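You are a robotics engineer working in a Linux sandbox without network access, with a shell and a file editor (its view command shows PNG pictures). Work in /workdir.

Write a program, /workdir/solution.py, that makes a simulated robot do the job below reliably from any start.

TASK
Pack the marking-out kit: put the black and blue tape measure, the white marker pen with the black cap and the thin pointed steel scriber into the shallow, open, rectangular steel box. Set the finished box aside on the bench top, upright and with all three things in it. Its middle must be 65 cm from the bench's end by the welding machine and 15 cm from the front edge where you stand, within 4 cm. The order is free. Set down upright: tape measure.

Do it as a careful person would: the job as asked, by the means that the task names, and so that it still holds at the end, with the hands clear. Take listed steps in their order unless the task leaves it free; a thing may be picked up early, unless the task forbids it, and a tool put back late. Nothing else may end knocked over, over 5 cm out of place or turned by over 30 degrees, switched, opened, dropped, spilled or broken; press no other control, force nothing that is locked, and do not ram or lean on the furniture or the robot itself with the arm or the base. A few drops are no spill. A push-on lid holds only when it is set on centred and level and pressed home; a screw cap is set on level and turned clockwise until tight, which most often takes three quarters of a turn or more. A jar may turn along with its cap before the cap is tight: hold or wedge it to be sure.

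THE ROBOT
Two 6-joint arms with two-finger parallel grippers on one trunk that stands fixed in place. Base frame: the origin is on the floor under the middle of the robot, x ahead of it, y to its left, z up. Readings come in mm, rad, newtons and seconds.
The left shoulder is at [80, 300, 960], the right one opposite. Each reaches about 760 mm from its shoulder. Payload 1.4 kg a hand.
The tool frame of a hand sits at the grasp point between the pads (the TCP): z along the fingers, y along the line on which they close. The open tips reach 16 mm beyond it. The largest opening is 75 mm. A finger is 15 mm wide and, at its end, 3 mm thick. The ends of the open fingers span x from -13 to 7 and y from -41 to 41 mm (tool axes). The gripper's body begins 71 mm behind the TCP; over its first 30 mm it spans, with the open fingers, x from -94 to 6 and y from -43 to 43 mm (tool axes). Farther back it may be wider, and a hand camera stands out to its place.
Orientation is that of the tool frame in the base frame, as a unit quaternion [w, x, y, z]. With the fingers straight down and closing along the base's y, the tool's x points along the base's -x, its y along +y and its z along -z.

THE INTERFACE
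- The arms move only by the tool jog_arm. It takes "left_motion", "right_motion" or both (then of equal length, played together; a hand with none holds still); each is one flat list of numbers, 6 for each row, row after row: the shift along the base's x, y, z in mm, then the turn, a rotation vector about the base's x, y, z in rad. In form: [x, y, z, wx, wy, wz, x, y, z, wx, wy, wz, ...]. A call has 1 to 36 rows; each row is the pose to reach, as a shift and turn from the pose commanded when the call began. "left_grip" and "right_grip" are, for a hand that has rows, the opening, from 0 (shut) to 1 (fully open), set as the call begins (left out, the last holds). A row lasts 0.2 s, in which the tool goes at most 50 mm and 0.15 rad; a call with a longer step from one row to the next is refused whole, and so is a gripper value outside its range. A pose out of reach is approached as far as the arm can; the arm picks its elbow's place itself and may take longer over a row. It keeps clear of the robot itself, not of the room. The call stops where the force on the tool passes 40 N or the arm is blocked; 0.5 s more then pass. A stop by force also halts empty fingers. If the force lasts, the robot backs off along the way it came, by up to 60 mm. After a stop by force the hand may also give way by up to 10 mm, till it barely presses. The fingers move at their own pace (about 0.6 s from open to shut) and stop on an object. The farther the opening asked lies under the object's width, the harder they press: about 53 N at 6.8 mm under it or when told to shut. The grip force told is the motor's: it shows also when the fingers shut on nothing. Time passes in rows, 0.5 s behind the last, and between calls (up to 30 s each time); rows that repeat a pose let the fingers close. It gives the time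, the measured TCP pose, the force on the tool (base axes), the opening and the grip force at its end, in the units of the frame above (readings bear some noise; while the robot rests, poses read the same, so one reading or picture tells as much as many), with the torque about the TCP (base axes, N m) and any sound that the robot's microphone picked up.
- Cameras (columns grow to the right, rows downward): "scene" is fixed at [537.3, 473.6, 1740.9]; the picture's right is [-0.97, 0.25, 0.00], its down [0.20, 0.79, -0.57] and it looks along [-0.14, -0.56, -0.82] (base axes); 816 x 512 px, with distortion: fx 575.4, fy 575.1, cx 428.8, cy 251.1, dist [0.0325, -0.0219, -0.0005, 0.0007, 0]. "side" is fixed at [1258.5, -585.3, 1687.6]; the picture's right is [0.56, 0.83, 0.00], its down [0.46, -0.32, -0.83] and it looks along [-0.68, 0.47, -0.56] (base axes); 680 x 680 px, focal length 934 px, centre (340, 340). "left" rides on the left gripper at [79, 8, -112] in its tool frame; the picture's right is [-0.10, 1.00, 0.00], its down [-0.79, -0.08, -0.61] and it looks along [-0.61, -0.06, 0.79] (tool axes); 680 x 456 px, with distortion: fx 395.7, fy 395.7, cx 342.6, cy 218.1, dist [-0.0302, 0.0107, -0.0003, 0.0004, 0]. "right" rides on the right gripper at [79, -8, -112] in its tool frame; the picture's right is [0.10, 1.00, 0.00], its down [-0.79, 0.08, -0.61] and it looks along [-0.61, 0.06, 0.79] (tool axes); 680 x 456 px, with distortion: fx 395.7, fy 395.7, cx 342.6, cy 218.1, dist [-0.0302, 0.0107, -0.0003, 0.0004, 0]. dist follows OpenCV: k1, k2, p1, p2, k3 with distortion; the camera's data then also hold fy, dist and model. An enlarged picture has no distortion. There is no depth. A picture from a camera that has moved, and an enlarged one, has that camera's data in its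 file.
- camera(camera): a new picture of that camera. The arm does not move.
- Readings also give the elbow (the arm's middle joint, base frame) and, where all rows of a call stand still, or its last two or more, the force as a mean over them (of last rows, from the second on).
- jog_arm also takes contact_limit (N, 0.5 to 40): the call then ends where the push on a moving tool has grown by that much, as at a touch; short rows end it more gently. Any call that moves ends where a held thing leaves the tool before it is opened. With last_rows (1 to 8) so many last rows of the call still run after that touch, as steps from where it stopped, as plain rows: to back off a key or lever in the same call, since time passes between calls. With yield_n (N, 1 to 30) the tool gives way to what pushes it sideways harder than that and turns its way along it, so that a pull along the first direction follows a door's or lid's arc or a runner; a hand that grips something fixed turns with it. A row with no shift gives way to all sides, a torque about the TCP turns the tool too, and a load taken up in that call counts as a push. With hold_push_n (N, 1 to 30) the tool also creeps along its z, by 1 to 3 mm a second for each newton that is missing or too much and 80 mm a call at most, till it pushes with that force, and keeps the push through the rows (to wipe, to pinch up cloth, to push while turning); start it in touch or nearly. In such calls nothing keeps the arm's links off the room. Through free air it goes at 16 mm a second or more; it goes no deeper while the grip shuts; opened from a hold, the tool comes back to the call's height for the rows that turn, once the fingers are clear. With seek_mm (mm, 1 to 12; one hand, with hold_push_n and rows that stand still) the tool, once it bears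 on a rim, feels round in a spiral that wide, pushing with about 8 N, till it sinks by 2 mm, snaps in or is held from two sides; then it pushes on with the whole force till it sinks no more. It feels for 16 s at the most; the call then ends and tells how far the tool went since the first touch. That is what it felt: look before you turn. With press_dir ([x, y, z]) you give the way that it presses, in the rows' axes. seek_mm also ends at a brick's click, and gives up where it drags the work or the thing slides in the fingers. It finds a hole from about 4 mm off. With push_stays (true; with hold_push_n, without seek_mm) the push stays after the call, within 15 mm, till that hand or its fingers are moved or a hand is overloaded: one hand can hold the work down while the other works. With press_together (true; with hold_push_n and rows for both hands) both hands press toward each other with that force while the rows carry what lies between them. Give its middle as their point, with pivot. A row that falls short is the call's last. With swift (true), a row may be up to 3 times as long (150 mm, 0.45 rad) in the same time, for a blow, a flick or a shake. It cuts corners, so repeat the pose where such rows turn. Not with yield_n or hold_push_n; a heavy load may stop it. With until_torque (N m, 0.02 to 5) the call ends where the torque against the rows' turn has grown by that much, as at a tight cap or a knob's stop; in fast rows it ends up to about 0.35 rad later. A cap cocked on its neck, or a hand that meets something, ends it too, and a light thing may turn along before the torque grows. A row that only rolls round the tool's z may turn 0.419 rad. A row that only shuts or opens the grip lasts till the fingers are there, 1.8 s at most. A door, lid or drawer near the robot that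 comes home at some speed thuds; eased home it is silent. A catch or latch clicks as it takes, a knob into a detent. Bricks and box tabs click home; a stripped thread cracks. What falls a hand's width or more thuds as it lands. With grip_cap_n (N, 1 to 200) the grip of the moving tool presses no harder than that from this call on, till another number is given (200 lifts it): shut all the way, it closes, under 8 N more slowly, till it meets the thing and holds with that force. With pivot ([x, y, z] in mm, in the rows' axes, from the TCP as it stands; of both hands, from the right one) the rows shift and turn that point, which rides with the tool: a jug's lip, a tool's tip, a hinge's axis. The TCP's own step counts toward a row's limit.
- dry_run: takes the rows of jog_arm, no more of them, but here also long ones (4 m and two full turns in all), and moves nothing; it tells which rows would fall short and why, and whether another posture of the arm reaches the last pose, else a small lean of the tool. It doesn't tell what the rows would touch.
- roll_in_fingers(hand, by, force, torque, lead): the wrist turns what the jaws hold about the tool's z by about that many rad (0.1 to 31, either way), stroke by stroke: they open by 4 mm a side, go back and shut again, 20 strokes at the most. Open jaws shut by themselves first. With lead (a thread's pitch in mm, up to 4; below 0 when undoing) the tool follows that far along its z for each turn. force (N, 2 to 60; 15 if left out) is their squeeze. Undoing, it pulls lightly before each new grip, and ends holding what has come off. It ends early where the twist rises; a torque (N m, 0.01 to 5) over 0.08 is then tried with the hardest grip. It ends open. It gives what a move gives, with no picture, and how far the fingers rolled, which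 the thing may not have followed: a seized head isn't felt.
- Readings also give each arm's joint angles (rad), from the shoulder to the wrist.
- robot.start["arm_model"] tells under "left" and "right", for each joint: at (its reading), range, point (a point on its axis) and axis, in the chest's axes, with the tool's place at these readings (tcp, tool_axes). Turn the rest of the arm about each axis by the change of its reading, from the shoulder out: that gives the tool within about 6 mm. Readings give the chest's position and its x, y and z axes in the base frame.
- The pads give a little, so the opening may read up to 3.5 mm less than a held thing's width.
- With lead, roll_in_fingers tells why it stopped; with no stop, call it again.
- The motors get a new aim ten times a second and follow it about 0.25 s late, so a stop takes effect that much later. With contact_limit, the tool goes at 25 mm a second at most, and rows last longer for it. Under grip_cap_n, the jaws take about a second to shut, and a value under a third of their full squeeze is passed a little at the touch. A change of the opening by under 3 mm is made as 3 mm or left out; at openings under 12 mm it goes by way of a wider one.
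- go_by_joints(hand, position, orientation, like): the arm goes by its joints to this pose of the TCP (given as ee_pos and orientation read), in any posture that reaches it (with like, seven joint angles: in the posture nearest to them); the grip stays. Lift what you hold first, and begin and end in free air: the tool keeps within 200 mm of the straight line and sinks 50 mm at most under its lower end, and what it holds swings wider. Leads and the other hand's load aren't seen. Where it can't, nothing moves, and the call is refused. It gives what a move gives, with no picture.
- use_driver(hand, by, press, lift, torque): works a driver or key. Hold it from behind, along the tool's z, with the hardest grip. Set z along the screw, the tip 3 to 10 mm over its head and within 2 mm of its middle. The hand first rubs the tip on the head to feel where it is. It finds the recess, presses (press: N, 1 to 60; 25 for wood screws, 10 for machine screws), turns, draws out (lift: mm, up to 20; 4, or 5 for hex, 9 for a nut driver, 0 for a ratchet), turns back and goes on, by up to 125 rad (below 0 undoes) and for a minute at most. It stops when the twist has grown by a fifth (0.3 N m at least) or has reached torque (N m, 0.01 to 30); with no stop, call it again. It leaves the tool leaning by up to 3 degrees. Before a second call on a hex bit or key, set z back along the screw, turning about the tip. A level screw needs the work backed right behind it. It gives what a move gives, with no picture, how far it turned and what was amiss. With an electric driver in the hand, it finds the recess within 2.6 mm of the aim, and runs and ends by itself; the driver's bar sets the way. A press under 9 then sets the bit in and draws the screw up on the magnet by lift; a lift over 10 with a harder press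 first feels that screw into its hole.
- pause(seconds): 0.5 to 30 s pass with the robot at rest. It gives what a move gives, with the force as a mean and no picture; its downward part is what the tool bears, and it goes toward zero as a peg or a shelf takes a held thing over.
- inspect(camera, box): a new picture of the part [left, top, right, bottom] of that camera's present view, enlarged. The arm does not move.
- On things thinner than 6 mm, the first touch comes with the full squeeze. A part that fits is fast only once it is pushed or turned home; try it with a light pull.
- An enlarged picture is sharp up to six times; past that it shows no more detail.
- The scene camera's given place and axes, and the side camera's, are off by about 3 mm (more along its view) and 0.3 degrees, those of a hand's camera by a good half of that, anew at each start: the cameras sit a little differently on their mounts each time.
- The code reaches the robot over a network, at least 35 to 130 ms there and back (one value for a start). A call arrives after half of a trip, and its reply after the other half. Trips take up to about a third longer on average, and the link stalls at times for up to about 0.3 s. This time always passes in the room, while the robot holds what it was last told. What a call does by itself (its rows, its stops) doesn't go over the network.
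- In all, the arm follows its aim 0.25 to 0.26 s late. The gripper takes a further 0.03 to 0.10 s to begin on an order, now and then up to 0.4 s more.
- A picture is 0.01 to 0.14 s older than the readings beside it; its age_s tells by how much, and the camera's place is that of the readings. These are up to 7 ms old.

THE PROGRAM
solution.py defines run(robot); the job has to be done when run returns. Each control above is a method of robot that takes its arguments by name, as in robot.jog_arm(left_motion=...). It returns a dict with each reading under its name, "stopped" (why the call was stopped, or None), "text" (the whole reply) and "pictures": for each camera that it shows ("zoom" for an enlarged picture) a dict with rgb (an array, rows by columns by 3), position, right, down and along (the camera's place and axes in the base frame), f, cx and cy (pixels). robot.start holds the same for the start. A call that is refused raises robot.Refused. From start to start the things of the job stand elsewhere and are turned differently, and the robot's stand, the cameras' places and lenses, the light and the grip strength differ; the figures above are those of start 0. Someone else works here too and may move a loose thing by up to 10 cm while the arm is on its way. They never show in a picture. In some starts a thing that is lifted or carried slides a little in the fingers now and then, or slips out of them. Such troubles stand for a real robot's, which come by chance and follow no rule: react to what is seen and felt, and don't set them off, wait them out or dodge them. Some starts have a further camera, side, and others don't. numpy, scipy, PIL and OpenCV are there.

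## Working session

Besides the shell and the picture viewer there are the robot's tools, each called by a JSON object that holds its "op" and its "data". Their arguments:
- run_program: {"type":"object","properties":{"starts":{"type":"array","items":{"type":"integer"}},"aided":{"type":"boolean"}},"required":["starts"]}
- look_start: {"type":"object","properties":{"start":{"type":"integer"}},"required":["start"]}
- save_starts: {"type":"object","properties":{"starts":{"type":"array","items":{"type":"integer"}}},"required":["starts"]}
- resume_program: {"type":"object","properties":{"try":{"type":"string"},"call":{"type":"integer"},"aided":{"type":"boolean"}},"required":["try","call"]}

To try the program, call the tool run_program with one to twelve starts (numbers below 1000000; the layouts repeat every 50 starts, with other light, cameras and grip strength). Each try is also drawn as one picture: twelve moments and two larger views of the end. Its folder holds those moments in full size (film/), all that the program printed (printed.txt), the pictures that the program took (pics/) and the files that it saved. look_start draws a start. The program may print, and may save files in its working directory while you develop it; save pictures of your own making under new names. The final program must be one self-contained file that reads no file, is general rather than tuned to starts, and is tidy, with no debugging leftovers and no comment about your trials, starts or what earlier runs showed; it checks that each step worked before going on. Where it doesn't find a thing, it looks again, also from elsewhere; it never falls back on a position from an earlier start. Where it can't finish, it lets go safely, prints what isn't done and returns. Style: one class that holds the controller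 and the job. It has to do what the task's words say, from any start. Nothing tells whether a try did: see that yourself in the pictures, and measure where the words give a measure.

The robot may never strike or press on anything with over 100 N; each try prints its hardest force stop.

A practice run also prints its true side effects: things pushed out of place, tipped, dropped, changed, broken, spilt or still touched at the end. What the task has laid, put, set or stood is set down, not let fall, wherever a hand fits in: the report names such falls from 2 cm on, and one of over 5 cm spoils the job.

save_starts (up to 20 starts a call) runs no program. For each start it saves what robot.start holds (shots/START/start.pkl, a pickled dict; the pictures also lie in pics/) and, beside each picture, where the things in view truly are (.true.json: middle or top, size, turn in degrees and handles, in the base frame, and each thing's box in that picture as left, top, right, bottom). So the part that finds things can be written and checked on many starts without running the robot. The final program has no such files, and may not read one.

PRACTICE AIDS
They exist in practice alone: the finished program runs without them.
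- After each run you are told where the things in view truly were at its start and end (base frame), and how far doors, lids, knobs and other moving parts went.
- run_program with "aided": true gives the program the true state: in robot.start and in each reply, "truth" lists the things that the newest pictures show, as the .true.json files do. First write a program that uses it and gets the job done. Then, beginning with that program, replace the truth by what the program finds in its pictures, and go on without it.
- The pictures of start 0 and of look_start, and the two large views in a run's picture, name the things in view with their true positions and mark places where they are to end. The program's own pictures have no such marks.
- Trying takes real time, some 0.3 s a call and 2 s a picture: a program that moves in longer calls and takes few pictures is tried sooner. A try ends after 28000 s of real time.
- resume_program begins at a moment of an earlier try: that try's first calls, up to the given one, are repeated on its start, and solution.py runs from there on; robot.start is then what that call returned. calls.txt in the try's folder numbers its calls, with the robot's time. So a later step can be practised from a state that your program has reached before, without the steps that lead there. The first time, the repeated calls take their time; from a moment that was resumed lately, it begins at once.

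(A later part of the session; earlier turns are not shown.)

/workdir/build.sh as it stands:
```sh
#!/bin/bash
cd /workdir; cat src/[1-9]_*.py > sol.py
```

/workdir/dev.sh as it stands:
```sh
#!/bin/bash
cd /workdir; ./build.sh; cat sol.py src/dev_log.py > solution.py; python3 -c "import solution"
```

```bash
cd /workdir; ./build.sh; python3 - <<'EOF'
import ast,re
s=open('sol.py').read(); t=ast.parse(s)
names=[n.name for n in ast.walk(t) if isinstance(n,(ast.FunctionDef,ast.ClassDef))]+[x.id for n in t.body if isinstance(n,ast.Assign) for y in n.targets for x in ast.walk(y) if isinstance(x,ast.Name)]
print('unused:',[n for n in names if len(re.findall(r'\b'+n+r'\b',s))<2])
for f in [n for n in ast.walk(t) if isinstance(n,ast.FunctionDef)]:
    st={x.id for x in ast.walk(f) if isinstance(x,ast.Name) and isinstance(x.ctx,ast.Store)}|{a.arg for a in f.args.args}
    ld={x.id for x in ast.walk(f) if isinstance(x,ast.Name) and isinstance(x.ctx,ast.Load)}
    if st-ld-{'_','self'}: print(f.name,st-ld-{'_'})
L=s.split('\n'); print(len(L),'lines; longest',max(map(len,L)),'over 130:',sum(len(l)>130 for l in L)); print(re.findall(r'\n\n\n\n',s), re.findall(r'open\(|pickle|truth|import \w+',s))
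print([l.strip()[-110:] for l in L if '#' in l and '-----' not in l])
EOF
sed -n 440,470p sol.py
```

```text
unused: ['__init__']
1400 lines; longest 137 over 130: 15
[] ['import SimpleNamespace', 'import cv2', 'import numpy', 'import least_squares', 'import Rotation']
['# The job and its things.', "FREE_DEPTH = 350.0  # farther from the front edge the bench is taken up by the welder's work", '# The arms: base yaw, shoulder, elbow, wrist pitch, wrist sway and roll.', '# Search steps along and across a thing and in its yaw, and the blur that goes with them.', 'SURE, EXPECTED = 0.7, 0.1  # the score that a fit needs, and what it counts for that a thing was there before', " errors that are estimated: the scene camera's shift and turn, and the offsets of each arm's joints and mount.", 'PLAY = 11.0  # how much wider than a thing the fingers open to let go of it', 'OVER, WAITING = 55.0, 78.0  # how high a load is carried, and how high an open hand waits: above even the tape', ': 0.0, "marker": 0.0, "tape": 26.0, "fallen tape": 10.0}  # allowance for a load that slid down in the fingers', 'self.leeway = 11.0  # how far over the bench, as reckoned, fingers may come to bear and still close', ' needed = self.places[name], SURE + 0.1 * (name == "box")  # from close by, a wall\'s foot may pass for its rim']
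        results.append(refined(view, name, place))
    return sorted(results, key=lambda result: -result[0])

# ---------------------------------------------------------------- the bench top

CELL = 2.0
BENCH_GRID = combos(np.arange(200, 900, CELL), np.arange(-1100, 700, CELL), [BENCH]).reshape(350, 900, 3)

# The errors that are estimated: the scene camera's shift and turn, and the offsets of each arm's joints and mount.
ARM_ERRORS = {"left": slice(6, 15), "right": slice(15, 24)}
USUAL_ERRORS = np.array([3.0, 3.0, 6.0] + [0.005] * 3 + [0.02, 0.02, 0.035, 0.05, 0.03, 0.045, 20.0, 20.0, 20.0] * 2)
DRIFT = np.diag([0.0] * 6 + ([0.002 ** 2] * 6 + [0.0] * 3) * 2)


def first_doubt(scene):
    """The covariance of the errors before any picture. Over the bench, an arm's errors turn the hand but hardly shift its tips."""
    posture = np.array([0, 0.6, 1.1, 1.35, 0, 0])

    def surprise(errors):
        shifts = [true_pose(hand, errors[part], posture)[0] - pose_for(hand, posture)[0] for hand, part in ARM_ERRORS.items()]
        return np.r_[np.r_[scene.axes @ errors[:3], errors[3:]] / USUAL_ERRORS, np.ravel(shifts) / 4]

    slopes = np.array([surprise(1e-4 * nudge) / 1e-4 for nudge in np.eye(len(USUAL_ERRORS))])
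    return np.linalg.inv(slopes @ slopes.T)


def on_bench(eye, ways):
    return eye + ways * (BENCH - eye[2]) / ways[..., 2:]


def recast(scene, errors, points):
```

```bash
cd /workdir; for f in src/3_bench.py src/4_planning.py src/5_control.py src/2_vision.py; do python3 - "$f" <<'EOF'
import sys
p=sys.argv[1]; s=open(p).read().lstrip('\n'); open(p,'w').write('\n\n'+s)
EOF
done; ./dev.sh; grep -n -B3 -- "-------------------------- [a-z]" sol.py | cut -c1-80 | head -30; cp sol.py sol_v029.py
```

```text
29-UP = np.array([0.0, 0.0, 1.0])
30-
31-
32:# ---------------------------------------------------------------- geometry
--
168-
169-
170-
171:# ---------------------------------------------------------------- views
--
267-    return both / np.sqrt(spread * mean_seen(values ** 2) + 1e-9) * np.clip(
268-
269-
270:# ---------------------------------------------------------------- how well 
--
442-    return sorted(results, key=lambda result: -result[0])
443-
444-
445:# ---------------------------------------------------------------- the bench
--
546-
547-
548-
549:# ---------------------------------------------------------------- planning
--
819-                 route=route.reshape(-1, 6, 6), opening=np.take(GRIPS["box"]
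820-
821-
822:# ---------------------------------------------------------------- the contr
--
```

{"op": "run_program", "data": {"starts": [400,401,402,403,404,405,406,407,408,410,411,412], "aided": false}}

```text
start 400: the program ran to its end; ended at 416 s after 190 calls; force stops 0; side effects: none; picture: runs/030_start400/film.png
truly, at the start (base frame, mm): tape measure middle [478.0, -298.0, 933.0], turned -2.0 degrees; steel tray top [510.0, -60.0, 903.0], turned 4.0 degrees; scriber middle [468.0, 172.0, 905.0], turned -93.0 degrees; steel tray middle [510.0, -60.0, 915.0], turned 4.0 degrees; marker pen middle [552.0, 187.0, 909.0], turned 52.0 degrees; front strip on the welding bench top [500.0, -120.0, 900.0], turned -90.0 degrees
truly, at the end (base frame, mm): tape measure middle [428.0, -225.0, 937.0], turned 93.0 degrees; steel tray top [509.0, -207.0, 903.0], turned 4.0 degrees; scriber middle [540.0, -188.0, 908.0], turned -12.0 degrees; steel tray middle [509.0, -207.0, 915.0], turned 4.0 degrees; marker pen middle [547.0, -226.0, 913.0], turned -12.0 degrees; front strip on the welding bench top [500.0, -120.0, 900.0], turned -90.0 degrees
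The kit is packed and set aside.

start 401: the program ran to its end; ended at 396 s after 181 calls; force stops 0; side effects: none; picture: runs/030_start401/film.png
truly, at the start (base frame, mm): tape measure middle [523.0, -256.0, 933.0], turned 49.0 degrees; steel tray top [462.0, -35.0, 903.0], turned -89.0 degrees; scriber middle [424.0, 203.0, 905.0], turned 119.0 degrees; steel tray middle [462.0, -35.0, 915.0], turned -89.0 degrees; marker pen middle [623.0, 1.0, 909.0], turned -134.0 degrees; front strip on the welding bench top [500.0, -120.0, 900.0], turned -90.0 degrees
truly, at the end (base frame, mm): tape measure middle [512.0, -281.0, 937.0], turned 1.0 degrees; steel tray top [510.0, -202.0, 903.0], turned -89.0 degrees; scriber middle [531.0, -172.0, 908.0], turned 107.0 degrees; steel tray middle [510.0, -202.0, 915.0], turned -89.0 degrees; marker pen middle [497.0, -177.0, 913.0], turned -74.0 degrees; front strip on the welding bench top [500.0, -120.0, 900.0], turned -90.0 degrees
The kit is packed and set aside.

start 402: the program ran to its end; ended at 411 s after 187 calls; force stops 0; side effects: none; picture: runs/030_start402/film.png
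truly, at the start (base frame, mm): tape measure middle [630.0, -237.0, 933.0], turned 169.0 degrees; steel tray top [612.0, -20.0, 903.0], turned -177.0 degrees; scriber middle [500.0, 265.0, 905.0], turned -98.0 degrees; steel tray middle [612.0, -20.0, 915.0], turned -177.0 degrees; marker pen middle [665.0, 244.0, 909.0], turned -138.0 degrees; front strip on the welding bench top [600.0, -120.0, 900.0], turned -90.0 degrees
truly, at the end (base frame, mm): tape measure middle [552.0, -243.0, 937.0], turned -177.0 degrees; steel tray top [612.0, -205.0, 903.0], turned -175.0 degrees; scriber middle [600.0, -202.0, 908.0], turned -175.0 degrees; steel tray middle [612.0, -205.0, 915.0], turned -175.0 degrees; marker pen middle [614.0, -173.0, 913.0], turned -175.0 degrees; front strip on the welding bench top [600.0, -120.0, 900.0], turned -90.0 degrees
The kit is packed and set aside.

start 403: the program ran to its end; ended at 397 s after 179 calls; force stops 0; side effects: none; picture: runs/030_start403/film.png
truly, at the start (base frame, mm): tape measure middle [593.0, -185.0, 933.0], turned -145.0 degrees; steel tray top [445.0, -64.0, 903.0], turned 90.0 degrees; scriber middle [493.0, 182.0, 905.0], turned -146.0 degrees; steel tray middle [445.0, -64.0, 915.0], turned 90.0 degrees; marker pen middle [616.0, 114.0, 909.0], turned -97.0 degrees; front strip on the welding bench top [500.0, -120.0, 900.0], turned -90.0 degrees
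truly, at the end (base frame, mm): tape measure middle [519.0, -278.0, 937.0], turned -180.0 degrees; steel tray top [511.0, -197.0, 903.0], turned 90.0 degrees; scriber middle [532.0, -169.0, 908.0], turned 105.0 degrees; steel tray middle [511.0, -197.0, 915.0], turned 90.0 degrees; marker pen middle [482.0, -172.0, 913.0], turned -82.0 degrees; front strip on the welding bench top [500.0, -120.0, 900.0], turned -90.0 degrees
The kit is packed and set aside.

start 404: the program ran to its end; ended at 386 s after 176 calls; force stops 0; side effects: none; picture: runs/030_start404/film.png
truly, at the start (base frame, mm): tape measure middle [531.0, -299.0, 933.0], turned 38.0 degrees; steel tray top [517.0, -108.0, 903.0], turned -170.0 degrees; scriber middle [532.0, 266.0, 905.0], turned 69.0 degrees; steel tray middle [517.0, -108.0, 915.0], turned -170.0 degrees; marker pen middle [612.0, 118.0, 909.0], turned 155.0 degrees; front strip on the welding bench top [500.0, -120.0, 900.0], turned -90.0 degrees
truly, at the end (base frame, mm): tape measure middle [429.0, -211.0, 937.0], turned 101.0 degrees; steel tray top [511.0, -203.0, 903.0], turned -170.0 degrees; scriber middle [539.0, -177.0, 908.0], turned -5.0 degrees; steel tray middle [511.0, -203.0, 915.0], turned -170.0 degrees; marker pen middle [543.0, -222.0, 912.0], turned 175.0 degrees; front strip on the welding bench top [500.0, -120.0, 900.0], turned -90.0 degrees
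The kit is packed and set aside.

start 405: the program ran to its end; ended at 413 s after 194 calls; force stops 0; side effects: none; picture: runs/030_start405/film.png
truly, at the start (base frame, mm): tape measure middle [513.0, -248.0, 933.0], turned 131.0 degrees; steel tray top [620.0, 47.0, 903.0], turned 60.0 degrees; scriber middle [494.0, 330.0, 905.0], turned -116.0 degrees; steel tray middle [620.0, 47.0, 915.0], turned 60.0 degrees; marker pen middle [660.0, 322.0, 909.0], turned -106.0 degrees; front strip on the welding bench top [600.0, -20.0, 900.0], turned -90.0 degrees
truly, at the end (base frame, mm): tape measure middle [591.0, -158.0, 937.0], turned -151.0 degrees; steel tray top [607.0, -103.0, 903.0], turned 60.0 degrees; scriber middle [609.0, -107.0, 908.0], turned -157.0 degrees; steel tray middle [607.0, -103.0, 915.0], turned 60.0 degrees; marker pen middle [640.0, -55.0, 913.0], turned -158.0 degrees; front strip on the welding bench top [600.0, -20.0, 900.0], turned -90.0 degrees
The kit is packed and set aside.

start 406: the program ran to its end; ended at 413 s after 179 calls; force stops 0; side effects: none; picture: runs/030_start406/film.png
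truly, at the start (base frame, mm): tape measure middle [663.0, -202.0, 933.0], turned 46.0 degrees; steel tray top [574.0, 26.0, 903.0], turned 179.0 degrees; scriber middle [574.0, 381.0, 905.0], turned 25.0 degrees; steel tray middle [574.0, 26.0, 915.0], turned 179.0 degrees; marker pen middle [567.0, 239.0, 909.0], turned 56.0 degrees; front strip on the welding bench top [600.0, -20.0, 900.0], turned -90.0 degrees
truly, at the end (base frame, mm): tape measure middle [529.0, -98.0, 937.0], turned 90.0 degrees; steel tray top [610.0, -100.0, 903.0], turned 179.0 degrees; scriber middle [643.0, -80.0, 908.0], turned -16.0 degrees; steel tray middle [610.0, -100.0, 915.0], turned 179.0 degrees; marker pen middle [645.0, -122.0, 913.0], turned -16.0 degrees; front strip on the welding bench top [600.0, -20.0, 900.0], turned -90.0 degrees
The kit is packed and set aside.

start 407: the program ran to its end; ended at 431 s after 191 calls; force stops 0; side effects: none; picture: runs/030_start407/film.png
truly, at the start (base frame, mm): tape measure middle [551.0, -149.0, 933.0], turned -56.0 degrees; steel tray top [551.0, -6.0, 903.0], turned 180.0 degrees; scriber middle [520.0, 363.0, 905.0], turned 8.0 degrees; steel tray middle [551.0, -6.0, 915.0], turned 180.0 degrees; marker pen middle [720.0, 187.0, 909.0], turned -161.0 degrees; front strip on the welding bench top [600.0, -20.0, 900.0], turned -90.0 degrees
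truly, at the end (base frame, mm): tape measure middle [570.0, -123.0, 937.0], turned -1.0 degrees; steel tray top [612.0, -95.0, 903.0], turned 180.0 degrees; scriber middle [609.0, -87.0, 908.0], turned -1.0 degrees; steel tray middle [612.0, -95.0, 915.0], turned 180.0 degrees; marker pen middle [643.0, -62.0, 913.0], turned 180.0 degrees; front strip on the welding bench top [600.0, -20.0, 900.0], turned -90.0 degrees
The kit is packed and set aside.

start 408: the program ran to its end; ended at 389 s after 175 calls; force stops 0; side effects: none; picture: runs/030_start408/film.png
truly, at the start (base frame, mm): tape measure middle [447.0, -248.0, 933.0], turned -48.0 degrees; steel tray top [458.0, -36.0, 903.0], turned 93.0 degrees; scriber middle [488.0, 222.0, 905.0], turned 99.0 degrees; steel tray middle [458.0, -36.0, 915.0], turned 93.0 degrees; marker pen middle [604.0, 32.0, 909.0], turned -90.0 degrees; front strip on the welding bench top [500.0, -120.0, 900.0], turned -90.0 degrees
truly, at the end (base frame, mm): tape measure middle [519.0, -276.0, 937.0], turned 4.0 degrees; steel tray top [509.0, -193.0, 903.0], turned 93.0 degrees; scriber middle [485.0, -166.0, 908.0], turned 78.0 degrees; steel tray middle [509.0, -193.0, 915.0], turned 93.0 degrees; marker pen middle [522.0, -166.0, 913.0], turned -102.0 degrees; front strip on the welding bench top [500.0, -120.0, 900.0], turned -90.0 degrees
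The kit is packed and set aside.

start 410: the program ran to its end; ended at 416 s after 191 calls; force stops 0; side effects: none; picture: runs/030_start410/film.png
truly, at the start (base frame, mm): tape measure middle [585.0, -254.0, 933.0], turned 43.0 degrees; steel tray top [418.0, 32.0, 903.0], turned 89.0 degrees; scriber middle [503.0, 236.0, 905.0], turned -180.0 degrees; steel tray middle [418.0, 32.0, 915.0], turned 89.0 degrees; marker pen middle [573.0, 34.0, 909.0], turned 136.0 degrees; front strip on the welding bench top [500.0, -120.0, 900.0], turned -90.0 degrees
truly, at the end (base frame, mm): tape measure middle [520.0, -279.0, 937.0], turned -1.0 degrees; steel tray top [512.0, -199.0, 903.0], turned 89.0 degrees; scriber middle [491.0, -162.0, 908.0], turned 74.0 degrees; steel tray middle [512.0, -199.0, 915.0], turned 89.0 degrees; marker pen middle [558.0, -166.0, 912.0], turned 89.0 degrees; front strip on the welding bench top [500.0, -120.0, 900.0], turned -90.0 degrees
The kit is packed and set aside.

start 411: the program ran to its end; ended at 412 s after 178 calls; force stops 0; side effects: none; picture: runs/030_start411/film.png
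truly, at the start (base frame, mm): tape measure middle [605.0, -276.0, 933.0], turned 29.0 degrees; steel tray top [527.0, -60.0, 903.0], turned 103.0 degrees; scriber middle [522.0, 225.0, 905.0], turned -50.0 degrees; steel tray middle [527.0, -60.0, 915.0], turned 103.0 degrees; marker pen middle [689.0, 132.0, 909.0], turned 94.0 degrees; front strip on the welding bench top [600.0, -120.0, 900.0], turned -90.0 degrees
truly, at the end (base frame, mm): tape measure middle [595.0, -277.0, 937.0], turned -1.0 degrees; steel tray top [609.0, -197.0, 903.0], turned 88.0 degrees; scriber middle [635.0, -173.0, 908.0], turned -77.0 degrees; steel tray middle [609.0, -197.0, 915.0], turned 88.0 degrees; marker pen middle [579.0, -164.0, 912.0], turned 85.0 degrees; front strip on the welding bench top [600.0, -120.0, 900.0], turned -90.0 degrees
The kit is packed and set aside.

start 412: the program ran to its end; ended at 417 s after 191 calls; force stops 0; side effects: none; picture: runs/030_start412/film.png
truly, at the start (base frame, mm): tape measure middle [558.0, -271.0, 933.0], turned -26.0 degrees; steel tray top [449.0, -74.0, 903.0], turned -72.0 degrees; scriber middle [375.0, 240.0, 905.0], turned 86.0 degrees; steel tray middle [449.0, -74.0, 915.0], turned -72.0 degrees; marker pen middle [636.0, 40.0, 909.0], turned -161.0 degrees; front strip on the welding bench top [500.0, -120.0, 900.0], turned -90.0 degrees
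truly, at the end (base frame, mm): tape measure middle [544.0, -270.0, 937.0], turned 19.0 degrees; steel tray top [510.0, -200.0, 903.0], turned -71.0 degrees; scriber middle [521.0, -161.0, 908.0], turned 124.0 degrees; steel tray middle [510.0, -200.0, 915.0], turned -71.0 degrees; marker pen middle [503.0, -167.0, 913.0], turned -64.0 degrees; front strip on the welding bench top [500.0, -120.0, 900.0], turned -90.0 degrees
The kit is packed and set aside.
```

```bash
cd /workdir; python3 sm.py '030*'; for s in 405 407; do echo == $s; grep -E "plan|touch \[|> carry|refined|set_down|candidates (tape|marker|scriber)" runs/030_start$s/log.txt | cut -c1-150 | tail -22; done
```

```text
030 400   S+2+5 M+1+3 T+2 B  cal 20/35 ['calls 190']
030 401   S+2+0 M-1+0 T+0 B[gone][noreach] B  cal 27/31 ['calls 181']
030 402   S+1+1 M-2-1 T+0 B  cal 22/31 ['calls 187']
030 403   S-1-2 M-5+1 T-4 B  cal 22/32 ['calls 179']
030 404   S-0+1 M-2+2 T+3 B  cal 26/28 ['calls 176']
030 405   S-1+1 M-2+3 T+5 B  cal 23/29 ['calls 194']
030 406   S-1-0 M-0-0 T+8 B  cal 24/28 ['calls 179']
030 407   S[gone][noreach] S-1+1 M-2-0(7) T-0 B  cal 27/29 ['calls 191']
030 408   S-0+2 M+1+1 T+3 B  cal 19/35 ['calls 175']
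030 410   S[gone][noreach] S+1+3 M-1+2 T-3 B  cal 27/31 ['calls 191']
030 411   S+0-0 M+0+7 T+5 B  cal 23/31 ['calls 178']
030 412   S+1+1 M-1+3 T[slip]~ T+1 B  cal 25/33 ['calls 191']
== 405
   > carry marker . call 85
         refined marker 0.78 [-7.4, -3.1, -2.4]
     touch [2.09, 0.17, -2.17] F [3.5, -1.5, 6.2]
       refined box 0.74 [-11.3, -4.6, 4.2]
       refined box 0.87 [0.0, 0.0, 0.0]
     touch [-0.27, 0.62, 2.7] F [4.6, -3.2, 4.6]
     set_down -> True 
     candidates marker [651.4, 90.8, 3.4] 70 -> . 1.04 0.75 0.42 [654.4, 92.5, 3.5]
     candidates tape [515.5, -248.4, 2.3] 130 -> . 1.07 1.07 0.81f rival 0.81 [515.9, -248.2, 2.3]
   plan tape 903.00 [515.9, -248.2, 2.3] -> . cost 1.0 right pick 0.8 tilt 46 ahead 0 open 75 put [608.6, -11.6, 3.7]
   > carry tape . call 120
         refined tape 0.93 [-3.94, -0.16, -0.49]
       refined box 0.61 [7.7, 4.2, -0.2]
       refined box 0.88 [1.03, -0.61, -0.8]
     touch [-1.57, -0.84, 4.82] F [7.3, 4.7, 1.7]
     set_down -> True 
     candidates tape [608.6, -11.6, 3.7] 70 -> . 1.06 0.62 0.58 rival 0.47 [608.4, -9.7, 0.5]
         refined box 0.53 [-13.9, -8.5, 1.8]
         refined box 0.87 [-0.35, -1.19, 0.0]
     candidates scriber [606.2, -107.4, 3.5] 70 -> . 0.95 0.85 0.77 [607.1, -108.6, 3.5]
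     candidates marker [642.2, -59.5, 3.5] 70 -> . 1.08 0.62 0.43 [641.1, -59.3, 3.5]
     candidates tape [592.3, -159.4, 0.5] 70 -> . 1.08 0.63 0.63 rival 0.58 [594.2, -160.3, 0.5]
== 407
   > carry marker . call 93
         refined marker 0.80 [-6.96, -4.47, 0.0]
     touch [6.75, -1.21, -2.48] F [4.1, -3.5, 5.8]
       refined box 0.53 [-9.1, -6.8, 0.4]
       refined box 0.83 [0.03, 3.6, 0.4]
     touch [6.56, -3.62, -0.33] F [-0.2, -0.3, 5.2]
     set_down -> True 
     candidates marker [581.7, 31.9, 3.1] 70 -> . 1.06 0.76 0.32 [584.0, 24.3, 3.1]
     candidates tape [551.8, -153.6, 2.2] 130 -> . 0.94 0.94 0.88 rival 0.40 [551.4, -153.8, 2.2]
   plan tape 903.00 [551.4, -153.8, 2.2] -> . cost 1.3 right pick 0.9 tilt 41 ahead 0 open 75 put [511.9, -35.5, 3.1]
   > carry tape . call 122
         refined tape 0.80 [9.4, -1.5, 3.4]
       refined box 0.45 [-2.11, -2.09, -1.4]
       refined box 0.95 [-0.0, -0.6, 0.0]
     touch [-0.16, 1.01, -0.48] F [3.3, 2.8, 4.2]
     set_down -> True 
     candidates tape [512.0, -35.7, 3.1] 70 -> . 0.85 0.85 0.84 rival 0.60 [512.1, -35.2, 3.1]
         refined box 0.48 [-9.6, -2.1, 0.6]
         refined box 0.89 [0.0, 0.0, 0.4]
     candidates scriber [609.6, -86.9, 6.3] 70 -> . 0.76 0.73 0.68 [608.6, -87.3, 0.0]
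     candidates marker [644.5, -64.9, 3.1] 70 -> . 1.08 0.77 0.65 [644.6, -61.9, 3.2]
     candidates tape [572.9, -124.9, 3.1] 70 -> . 0.81 0.79 0.56f rival 0.56 [570.9, -123.6, 0.0]
```

View /workdir/runs/030_start405/film.png

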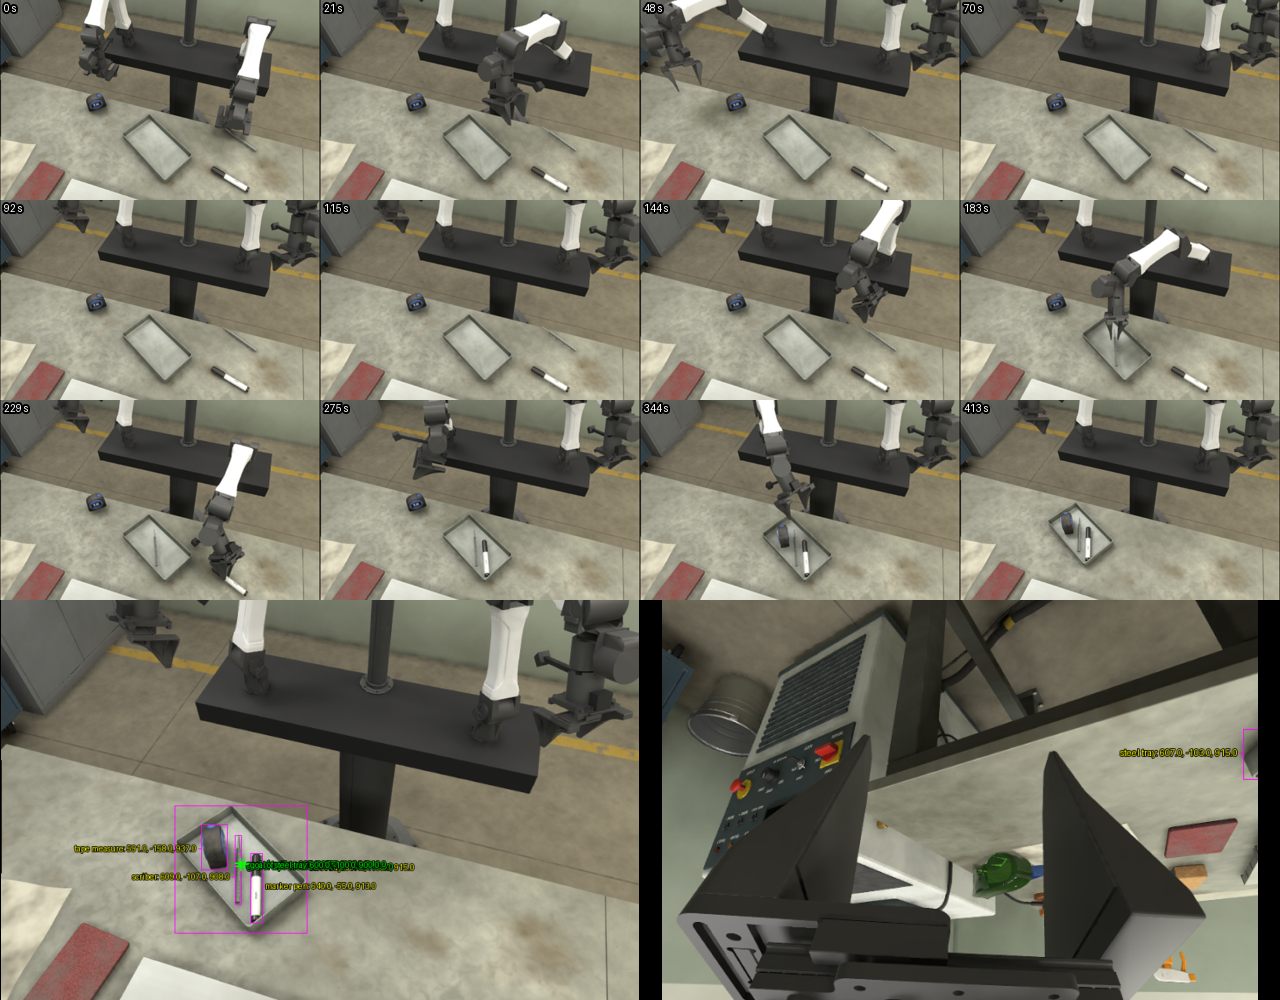

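```bash
cd /workdir; for f in src/[1-5]_*.py; do python3 - "$f" <<'EOF'
import sys
p=sys.argv[1]; s=open(p).read().rstrip('\n')+'\n'; open(p,'w').write(s)
EOF
done; ./build.sh; cp sol.py solution.py; python3 -c "
import re,solution
s=open('solution.py').read(); print(len(re.findall(r'\n\n\n\n',s)), 'pickle' in s, s.count('class '))"; diff sol.py sol_v029.py | head; tail -5 solution.py
```

```text
0 False 1
169a170
> 
544a546
> 
            self.park()


def run(robot):
    KitPacker(robot).run()
```

{"op": "run_program", "data": {"starts": [413,415,417,418,419,420,421,422,423,425,427,428], "aided": false}}

```text
start 413: the program ran to its end; ended at 394 s after 174 calls; force stops 0; side effects: none; picture: runs/031_start413/film.png
truly, at the start (base frame, mm): tape measure middle [538.0, -218.0, 933.0], turned -64.0 degrees; steel tray top [460.0, -3.0, 903.0], turned 177.0 degrees; scriber middle [525.0, 302.0, 905.0], turned -103.0 degrees; steel tray middle [460.0, -3.0, 915.0], turned 177.0 degrees; marker pen middle [622.0, 278.0, 909.0], turned -66.0 degrees; front strip on the welding bench top [500.0, -20.0, 900.0], turned -90.0 degrees
truly, at the end (base frame, mm): tape measure middle [427.0, -92.0, 937.0], turned 89.0 degrees; steel tray top [509.0, -101.0, 903.0], turned 178.0 degrees; scriber middle [535.0, -78.0, 908.0], turned 163.0 degrees; steel tray middle [509.0, -101.0, 915.0], turned 178.0 degrees; marker pen middle [546.0, -126.0, 913.0], turned -9.0 degrees; front strip on the welding bench top [500.0, -20.0, 900.0], turned -90.0 degrees
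The kit is packed and set aside.

start 415: the program ran to its end; ended at 396 s after 184 calls; force stops 0; side effects: none; picture: runs/031_start415/film.png
truly, at the start (base frame, mm): tape measure middle [402.0, -200.0, 933.0], turned 51.0 degrees; steel tray top [450.0, -20.0, 903.0], turned -90.0 degrees; scriber middle [468.0, 290.0, 905.0], turned -25.0 degrees; steel tray middle [450.0, -20.0, 915.0], turned -90.0 degrees; marker pen middle [608.0, 151.0, 909.0], turned -18.0 degrees; front strip on the welding bench top [500.0, -120.0, 900.0], turned -90.0 degrees
truly, at the end (base frame, mm): tape measure middle [503.0, -283.0, 937.0], turned 0.0 degrees; steel tray top [510.0, -202.0, 903.0], turned -90.0 degrees; scriber middle [481.0, -176.0, 908.0], turned 74.0 degrees; steel tray middle [510.0, -202.0, 915.0], turned -90.0 degrees; marker pen middle [538.0, -173.0, 913.0], turned -91.0 degrees; front strip on the welding bench top [500.0, -120.0, 900.0], turned -90.0 degrees
The kit is packed and set aside.

start 417: the program ran to its end; ended at 404 s after 193 calls; force stops 0; side effects: none; picture: runs/031_start417/film.png
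truly, at the start (base frame, mm): tape measure middle [656.0, -191.0, 933.0], turned 40.0 degrees; steel tray top [528.0, -10.0, 903.0], turned 82.0 degrees; scriber middle [542.0, 271.0, 905.0], turned -116.0 degrees; steel tray middle [528.0, -10.0, 915.0], turned 82.0 degrees; marker pen middle [654.0, 111.0, 909.0], turned -96.0 degrees; front strip on the welding bench top [600.0, -120.0, 900.0], turned -90.0 degrees
truly, at the end (base frame, mm): tape measure middle [612.0, -277.0, 937.0], turned -7.0 degrees; steel tray top [623.0, -200.0, 903.0], turned 82.0 degrees; scriber middle [658.0, -184.0, 908.0], turned 98.0 degrees; steel tray middle [623.0, -200.0, 915.0], turned 82.0 degrees; marker pen middle [612.0, -174.0, 914.0], turned -95.0 degrees; front strip on the welding bench top [600.0, -120.0, 900.0], turned -90.0 degrees
The kit is packed and set aside.

start 418: the program ran to its end; ended at 440 s after 193 calls; force stops 0; side effects: none; picture: runs/031_start418/film.png
truly, at the start (base frame, mm): tape measure middle [437.0, -299.0, 933.0], turned -100.0 degrees; steel tray top [529.0, -87.0, 903.0], turned -180.0 degrees; scriber middle [459.0, 218.0, 905.0], turned -13.0 degrees; steel tray middle [529.0, -87.0, 915.0], turned -180.0 degrees; marker pen middle [631.0, 69.0, 909.0], turned 178.0 degrees; front strip on the welding bench top [500.0, -120.0, 900.0], turned -90.0 degrees
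truly, at the end (base frame, mm): tape measure middle [429.0, -214.0, 937.0], turned 77.0 degrees; steel tray top [508.0, -209.0, 903.0], turned -178.0 degrees; scriber middle [541.0, -187.0, 908.0], turned -12.0 degrees; steel tray middle [508.0, -209.0, 915.0], turned -178.0 degrees; marker pen middle [534.0, -230.0, 913.0], turned 175.0 degrees; front strip on the welding bench top [500.0, -120.0, 900.0], turned -90.0 degrees
The kit is packed and set aside.

start 419: the program ran to its end; ended at 386 s after 176 calls; force stops 0; side effects: none; picture: runs/031_start419/film.png
truly, at the start (base frame, mm): tape measure middle [335.0, -302.0, 933.0], turned 110.0 degrees; steel tray top [422.0, -31.0, 903.0], turned -97.0 degrees; scriber middle [359.0, 158.0, 905.0], turned 148.0 degrees; steel tray middle [422.0, -31.0, 915.0], turned -97.0 degrees; marker pen middle [585.0, 185.0, 909.0], turned 131.0 degrees; front strip on the welding bench top [450.0, -120.0, 900.0], turned -90.0 degrees
truly, at the end (base frame, mm): tape measure middle [445.0, -279.0, 937.0], turned 172.0 degrees; steel tray top [457.0, -200.0, 903.0], turned -97.0 degrees; scriber middle [429.0, -174.0, 908.0], turned -112.0 degrees; steel tray middle [457.0, -200.0, 915.0], turned -97.0 degrees; marker pen middle [487.0, -172.0, 913.0], turned 83.0 degrees; front strip on the welding bench top [450.0, -120.0, 900.0], turned -90.0 degrees
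The kit is packed and set aside.

start 420: the program ran to its end; ended at 436 s after 210 calls; force stops 0; side effects: none; picture: runs/031_start420/film.png
truly, at the start (base frame, mm): tape measure middle [620.0, -237.0, 933.0], turned 7.0 degrees; steel tray top [586.0, -5.0, 903.0], turned 106.0 degrees; scriber middle [600.0, 230.0, 905.0], turned -90.0 degrees; steel tray middle [586.0, -5.0, 915.0], turned 106.0 degrees; marker pen middle [647.0, 258.0, 909.0], turned -75.0 degrees; front strip on the welding bench top [650.0, -70.0, 900.0], turned -90.0 degrees
truly, at the end (base frame, mm): tape measure middle [677.0, -227.0, 937.0], turned 16.0 degrees; steel tray top [656.0, -154.0, 903.0], turned 106.0 degrees; scriber middle [672.0, -123.0, 908.0], turned -59.0 degrees; steel tray middle [656.0, -154.0, 915.0], turned 106.0 degrees; marker pen middle [634.0, -130.0, 914.0], turned -60.0 degrees; front strip on the welding bench top [650.0, -70.0, 900.0], turned -90.0 degrees
The kit is packed and set aside.

start 421: the program ran to its end; ended at 475 s after 205 calls; force stops 0; side effects: none; picture: runs/031_start421/film.png
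truly, at the start (base frame, mm): tape measure middle [437.0, -364.0, 933.0], turned 57.0 degrees; steel tray top [450.0, -20.0, 903.0], turned -90.0 degrees; scriber middle [527.0, 128.0, 905.0], turned -174.0 degrees; steel tray middle [450.0, -20.0, 915.0], turned -90.0 degrees; marker pen middle [553.0, 242.0, 909.0], turned -93.0 degrees; front strip on the welding bench top [500.0, -120.0, 900.0], turned -90.0 degrees
truly, at the end (base frame, mm): tape measure middle [508.0, -274.0, 937.0], turned 2.0 degrees; steel tray top [506.0, -193.0, 903.0], turned -90.0 degrees; scriber middle [476.0, -167.0, 908.0], turned 76.0 degrees; steel tray middle [506.0, -193.0, 915.0], turned -90.0 degrees; marker pen middle [504.0, -155.0, 912.0], turned -103.0 degrees; front strip on the welding bench top [500.0, -120.0, 900.0], turned -90.0 degrees
The kit is packed and set aside.

start 422: the program ran to its end; ended at 420 s after 181 calls; force stops 0; side effects: none; picture: runs/031_start422/film.png
truly, at the start (base frame, mm): tape measure middle [567.0, -262.0, 933.0], turned 29.0 degrees; steel tray top [489.0, -69.0, 903.0], turned -9.0 degrees; scriber middle [403.0, 277.0, 905.0], turned -59.0 degrees; steel tray middle [489.0, -69.0, 915.0], turned -9.0 degrees; marker pen middle [512.0, 171.0, 909.0], turned -95.0 degrees; front strip on the welding bench top [500.0, -120.0, 900.0], turned -90.0 degrees
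truly, at the end (base frame, mm): tape measure middle [431.0, -184.0, 937.0], turned 82.0 degrees; steel tray top [509.0, -201.0, 903.0], turned -8.0 degrees; scriber middle [534.0, -231.0, 908.0], turned -23.0 degrees; steel tray middle [509.0, -201.0, 915.0], turned -8.0 degrees; marker pen middle [539.0, -175.0, 913.0], turned -15.0 degrees; front strip on the welding bench top [500.0, -120.0, 900.0], turned -90.0 degrees
The kit is packed and set aside.

start 423: the program ran to its end; ended at 389 s after 179 calls; force stops 0; side effects: none; picture: runs/031_start423/film.png
truly, at the start (base frame, mm): tape measure middle [551.0, -355.0, 933.0], turned -28.0 degrees; steel tray top [457.0, -132.0, 903.0], turned -178.0 degrees; scriber middle [490.0, 137.0, 905.0], turned 53.0 degrees; steel tray middle [457.0, -132.0, 915.0], turned -178.0 degrees; marker pen middle [618.0, 103.0, 909.0], turned 55.0 degrees; front strip on the welding bench top [500.0, -170.0, 900.0], turned -90.0 degrees
truly, at the end (base frame, mm): tape measure middle [568.0, -270.0, 937.0], turned 5.0 degrees; steel tray top [510.0, -243.0, 903.0], turned -177.0 degrees; scriber middle [532.0, -232.0, 908.0], turned 4.0 degrees; steel tray middle [510.0, -243.0, 915.0], turned -177.0 degrees; marker pen middle [488.0, -208.0, 913.0], turned 4.0 degrees; front strip on the welding bench top [500.0, -170.0, 900.0], turned -90.0 degrees
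The kit is packed and set aside.

start 425: the program ran to its end; ended at 405 s after 186 calls; force stops 0; side effects: none; picture: runs/031_start425/film.png
truly, at the start (base frame, mm): tape measure middle [599.0, -239.0, 933.0], turned -81.0 degrees; steel tray top [571.0, 11.0, 903.0], turned 100.0 degrees; scriber middle [620.0, 321.0, 905.0], turned -121.0 degrees; steel tray middle [571.0, 11.0, 915.0], turned 100.0 degrees; marker pen middle [743.0, 47.0, 909.0], turned -22.0 degrees; front strip on the welding bench top [650.0, -70.0, 900.0], turned -90.0 degrees
truly, at the end (base frame, mm): tape measure middle [666.0, -228.0, 937.0], turned 39.0 degrees; steel tray top [657.0, -158.0, 903.0], turned 100.0 degrees; scriber middle [677.0, -128.0, 908.0], turned 114.0 degrees; steel tray middle [657.0, -158.0, 915.0], turned 100.0 degrees; marker pen middle [618.0, -147.0, 913.0], turned -85.0 degrees; front strip on the welding bench top [650.0, -70.0, 900.0], turned -90.0 degrees
The kit is packed and set aside.

start 427: the program ran to its end; ended at 395 s after 173 calls; force stops 0; side effects: none; picture: runs/031_start427/film.png
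truly, at the start (base frame, mm): tape measure middle [523.0, -237.0, 933.0], turned 153.0 degrees; steel tray top [457.0, -50.0, 903.0], turned -79.0 degrees; scriber middle [526.0, 175.0, 905.0], turned -82.0 degrees; steel tray middle [457.0, -50.0, 915.0], turned -79.0 degrees; marker pen middle [610.0, 75.0, 909.0], turned 109.0 degrees; front strip on the welding bench top [500.0, -170.0, 900.0], turned -90.0 degrees
truly, at the end (base frame, mm): tape measure middle [540.0, -341.0, 937.0], turned -168.0 degrees; steel tray top [514.0, -265.0, 903.0], turned -78.0 degrees; scriber middle [528.0, -231.0, 908.0], turned -63.0 degrees; steel tray middle [514.0, -265.0, 915.0], turned -78.0 degrees; marker pen middle [495.0, -242.0, 913.0], turned 111.0 degrees; front strip on the welding bench top [500.0, -170.0, 900.0], turned -90.0 degrees
The kit is packed and set aside.

start 428: the program ran to its end; ended at 391 s after 176 calls; force stops 0; side effects: none; picture: runs/031_start428/film.png
truly, at the start (base frame, mm): tape measure middle [548.0, -213.0, 933.0], turned 88.0 degrees; steel tray top [455.0, -32.0, 903.0], turned 88.0 degrees; scriber middle [454.0, 218.0, 905.0], turned -47.0 degrees; steel tray middle [455.0, -32.0, 915.0], turned 88.0 degrees; marker pen middle [624.0, 126.0, 909.0], turned -73.0 degrees; front strip on the welding bench top [500.0, -120.0, 900.0], turned -90.0 degrees
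truly, at the end (base frame, mm): tape measure middle [511.0, -282.0, 937.0], turned -1.0 degrees; steel tray top [510.0, -201.0, 903.0], turned 88.0 degrees; scriber middle [487.0, -175.0, 908.0], turned 73.0 degrees; steel tray middle [510.0, -201.0, 915.0], turned 88.0 degrees; marker pen middle [524.0, -172.0, 913.0], turned -100.0 degrees; front strip on the welding bench top [500.0, -120.0, 900.0], turned -90.0 degrees
The kit is packed and set aside.
```

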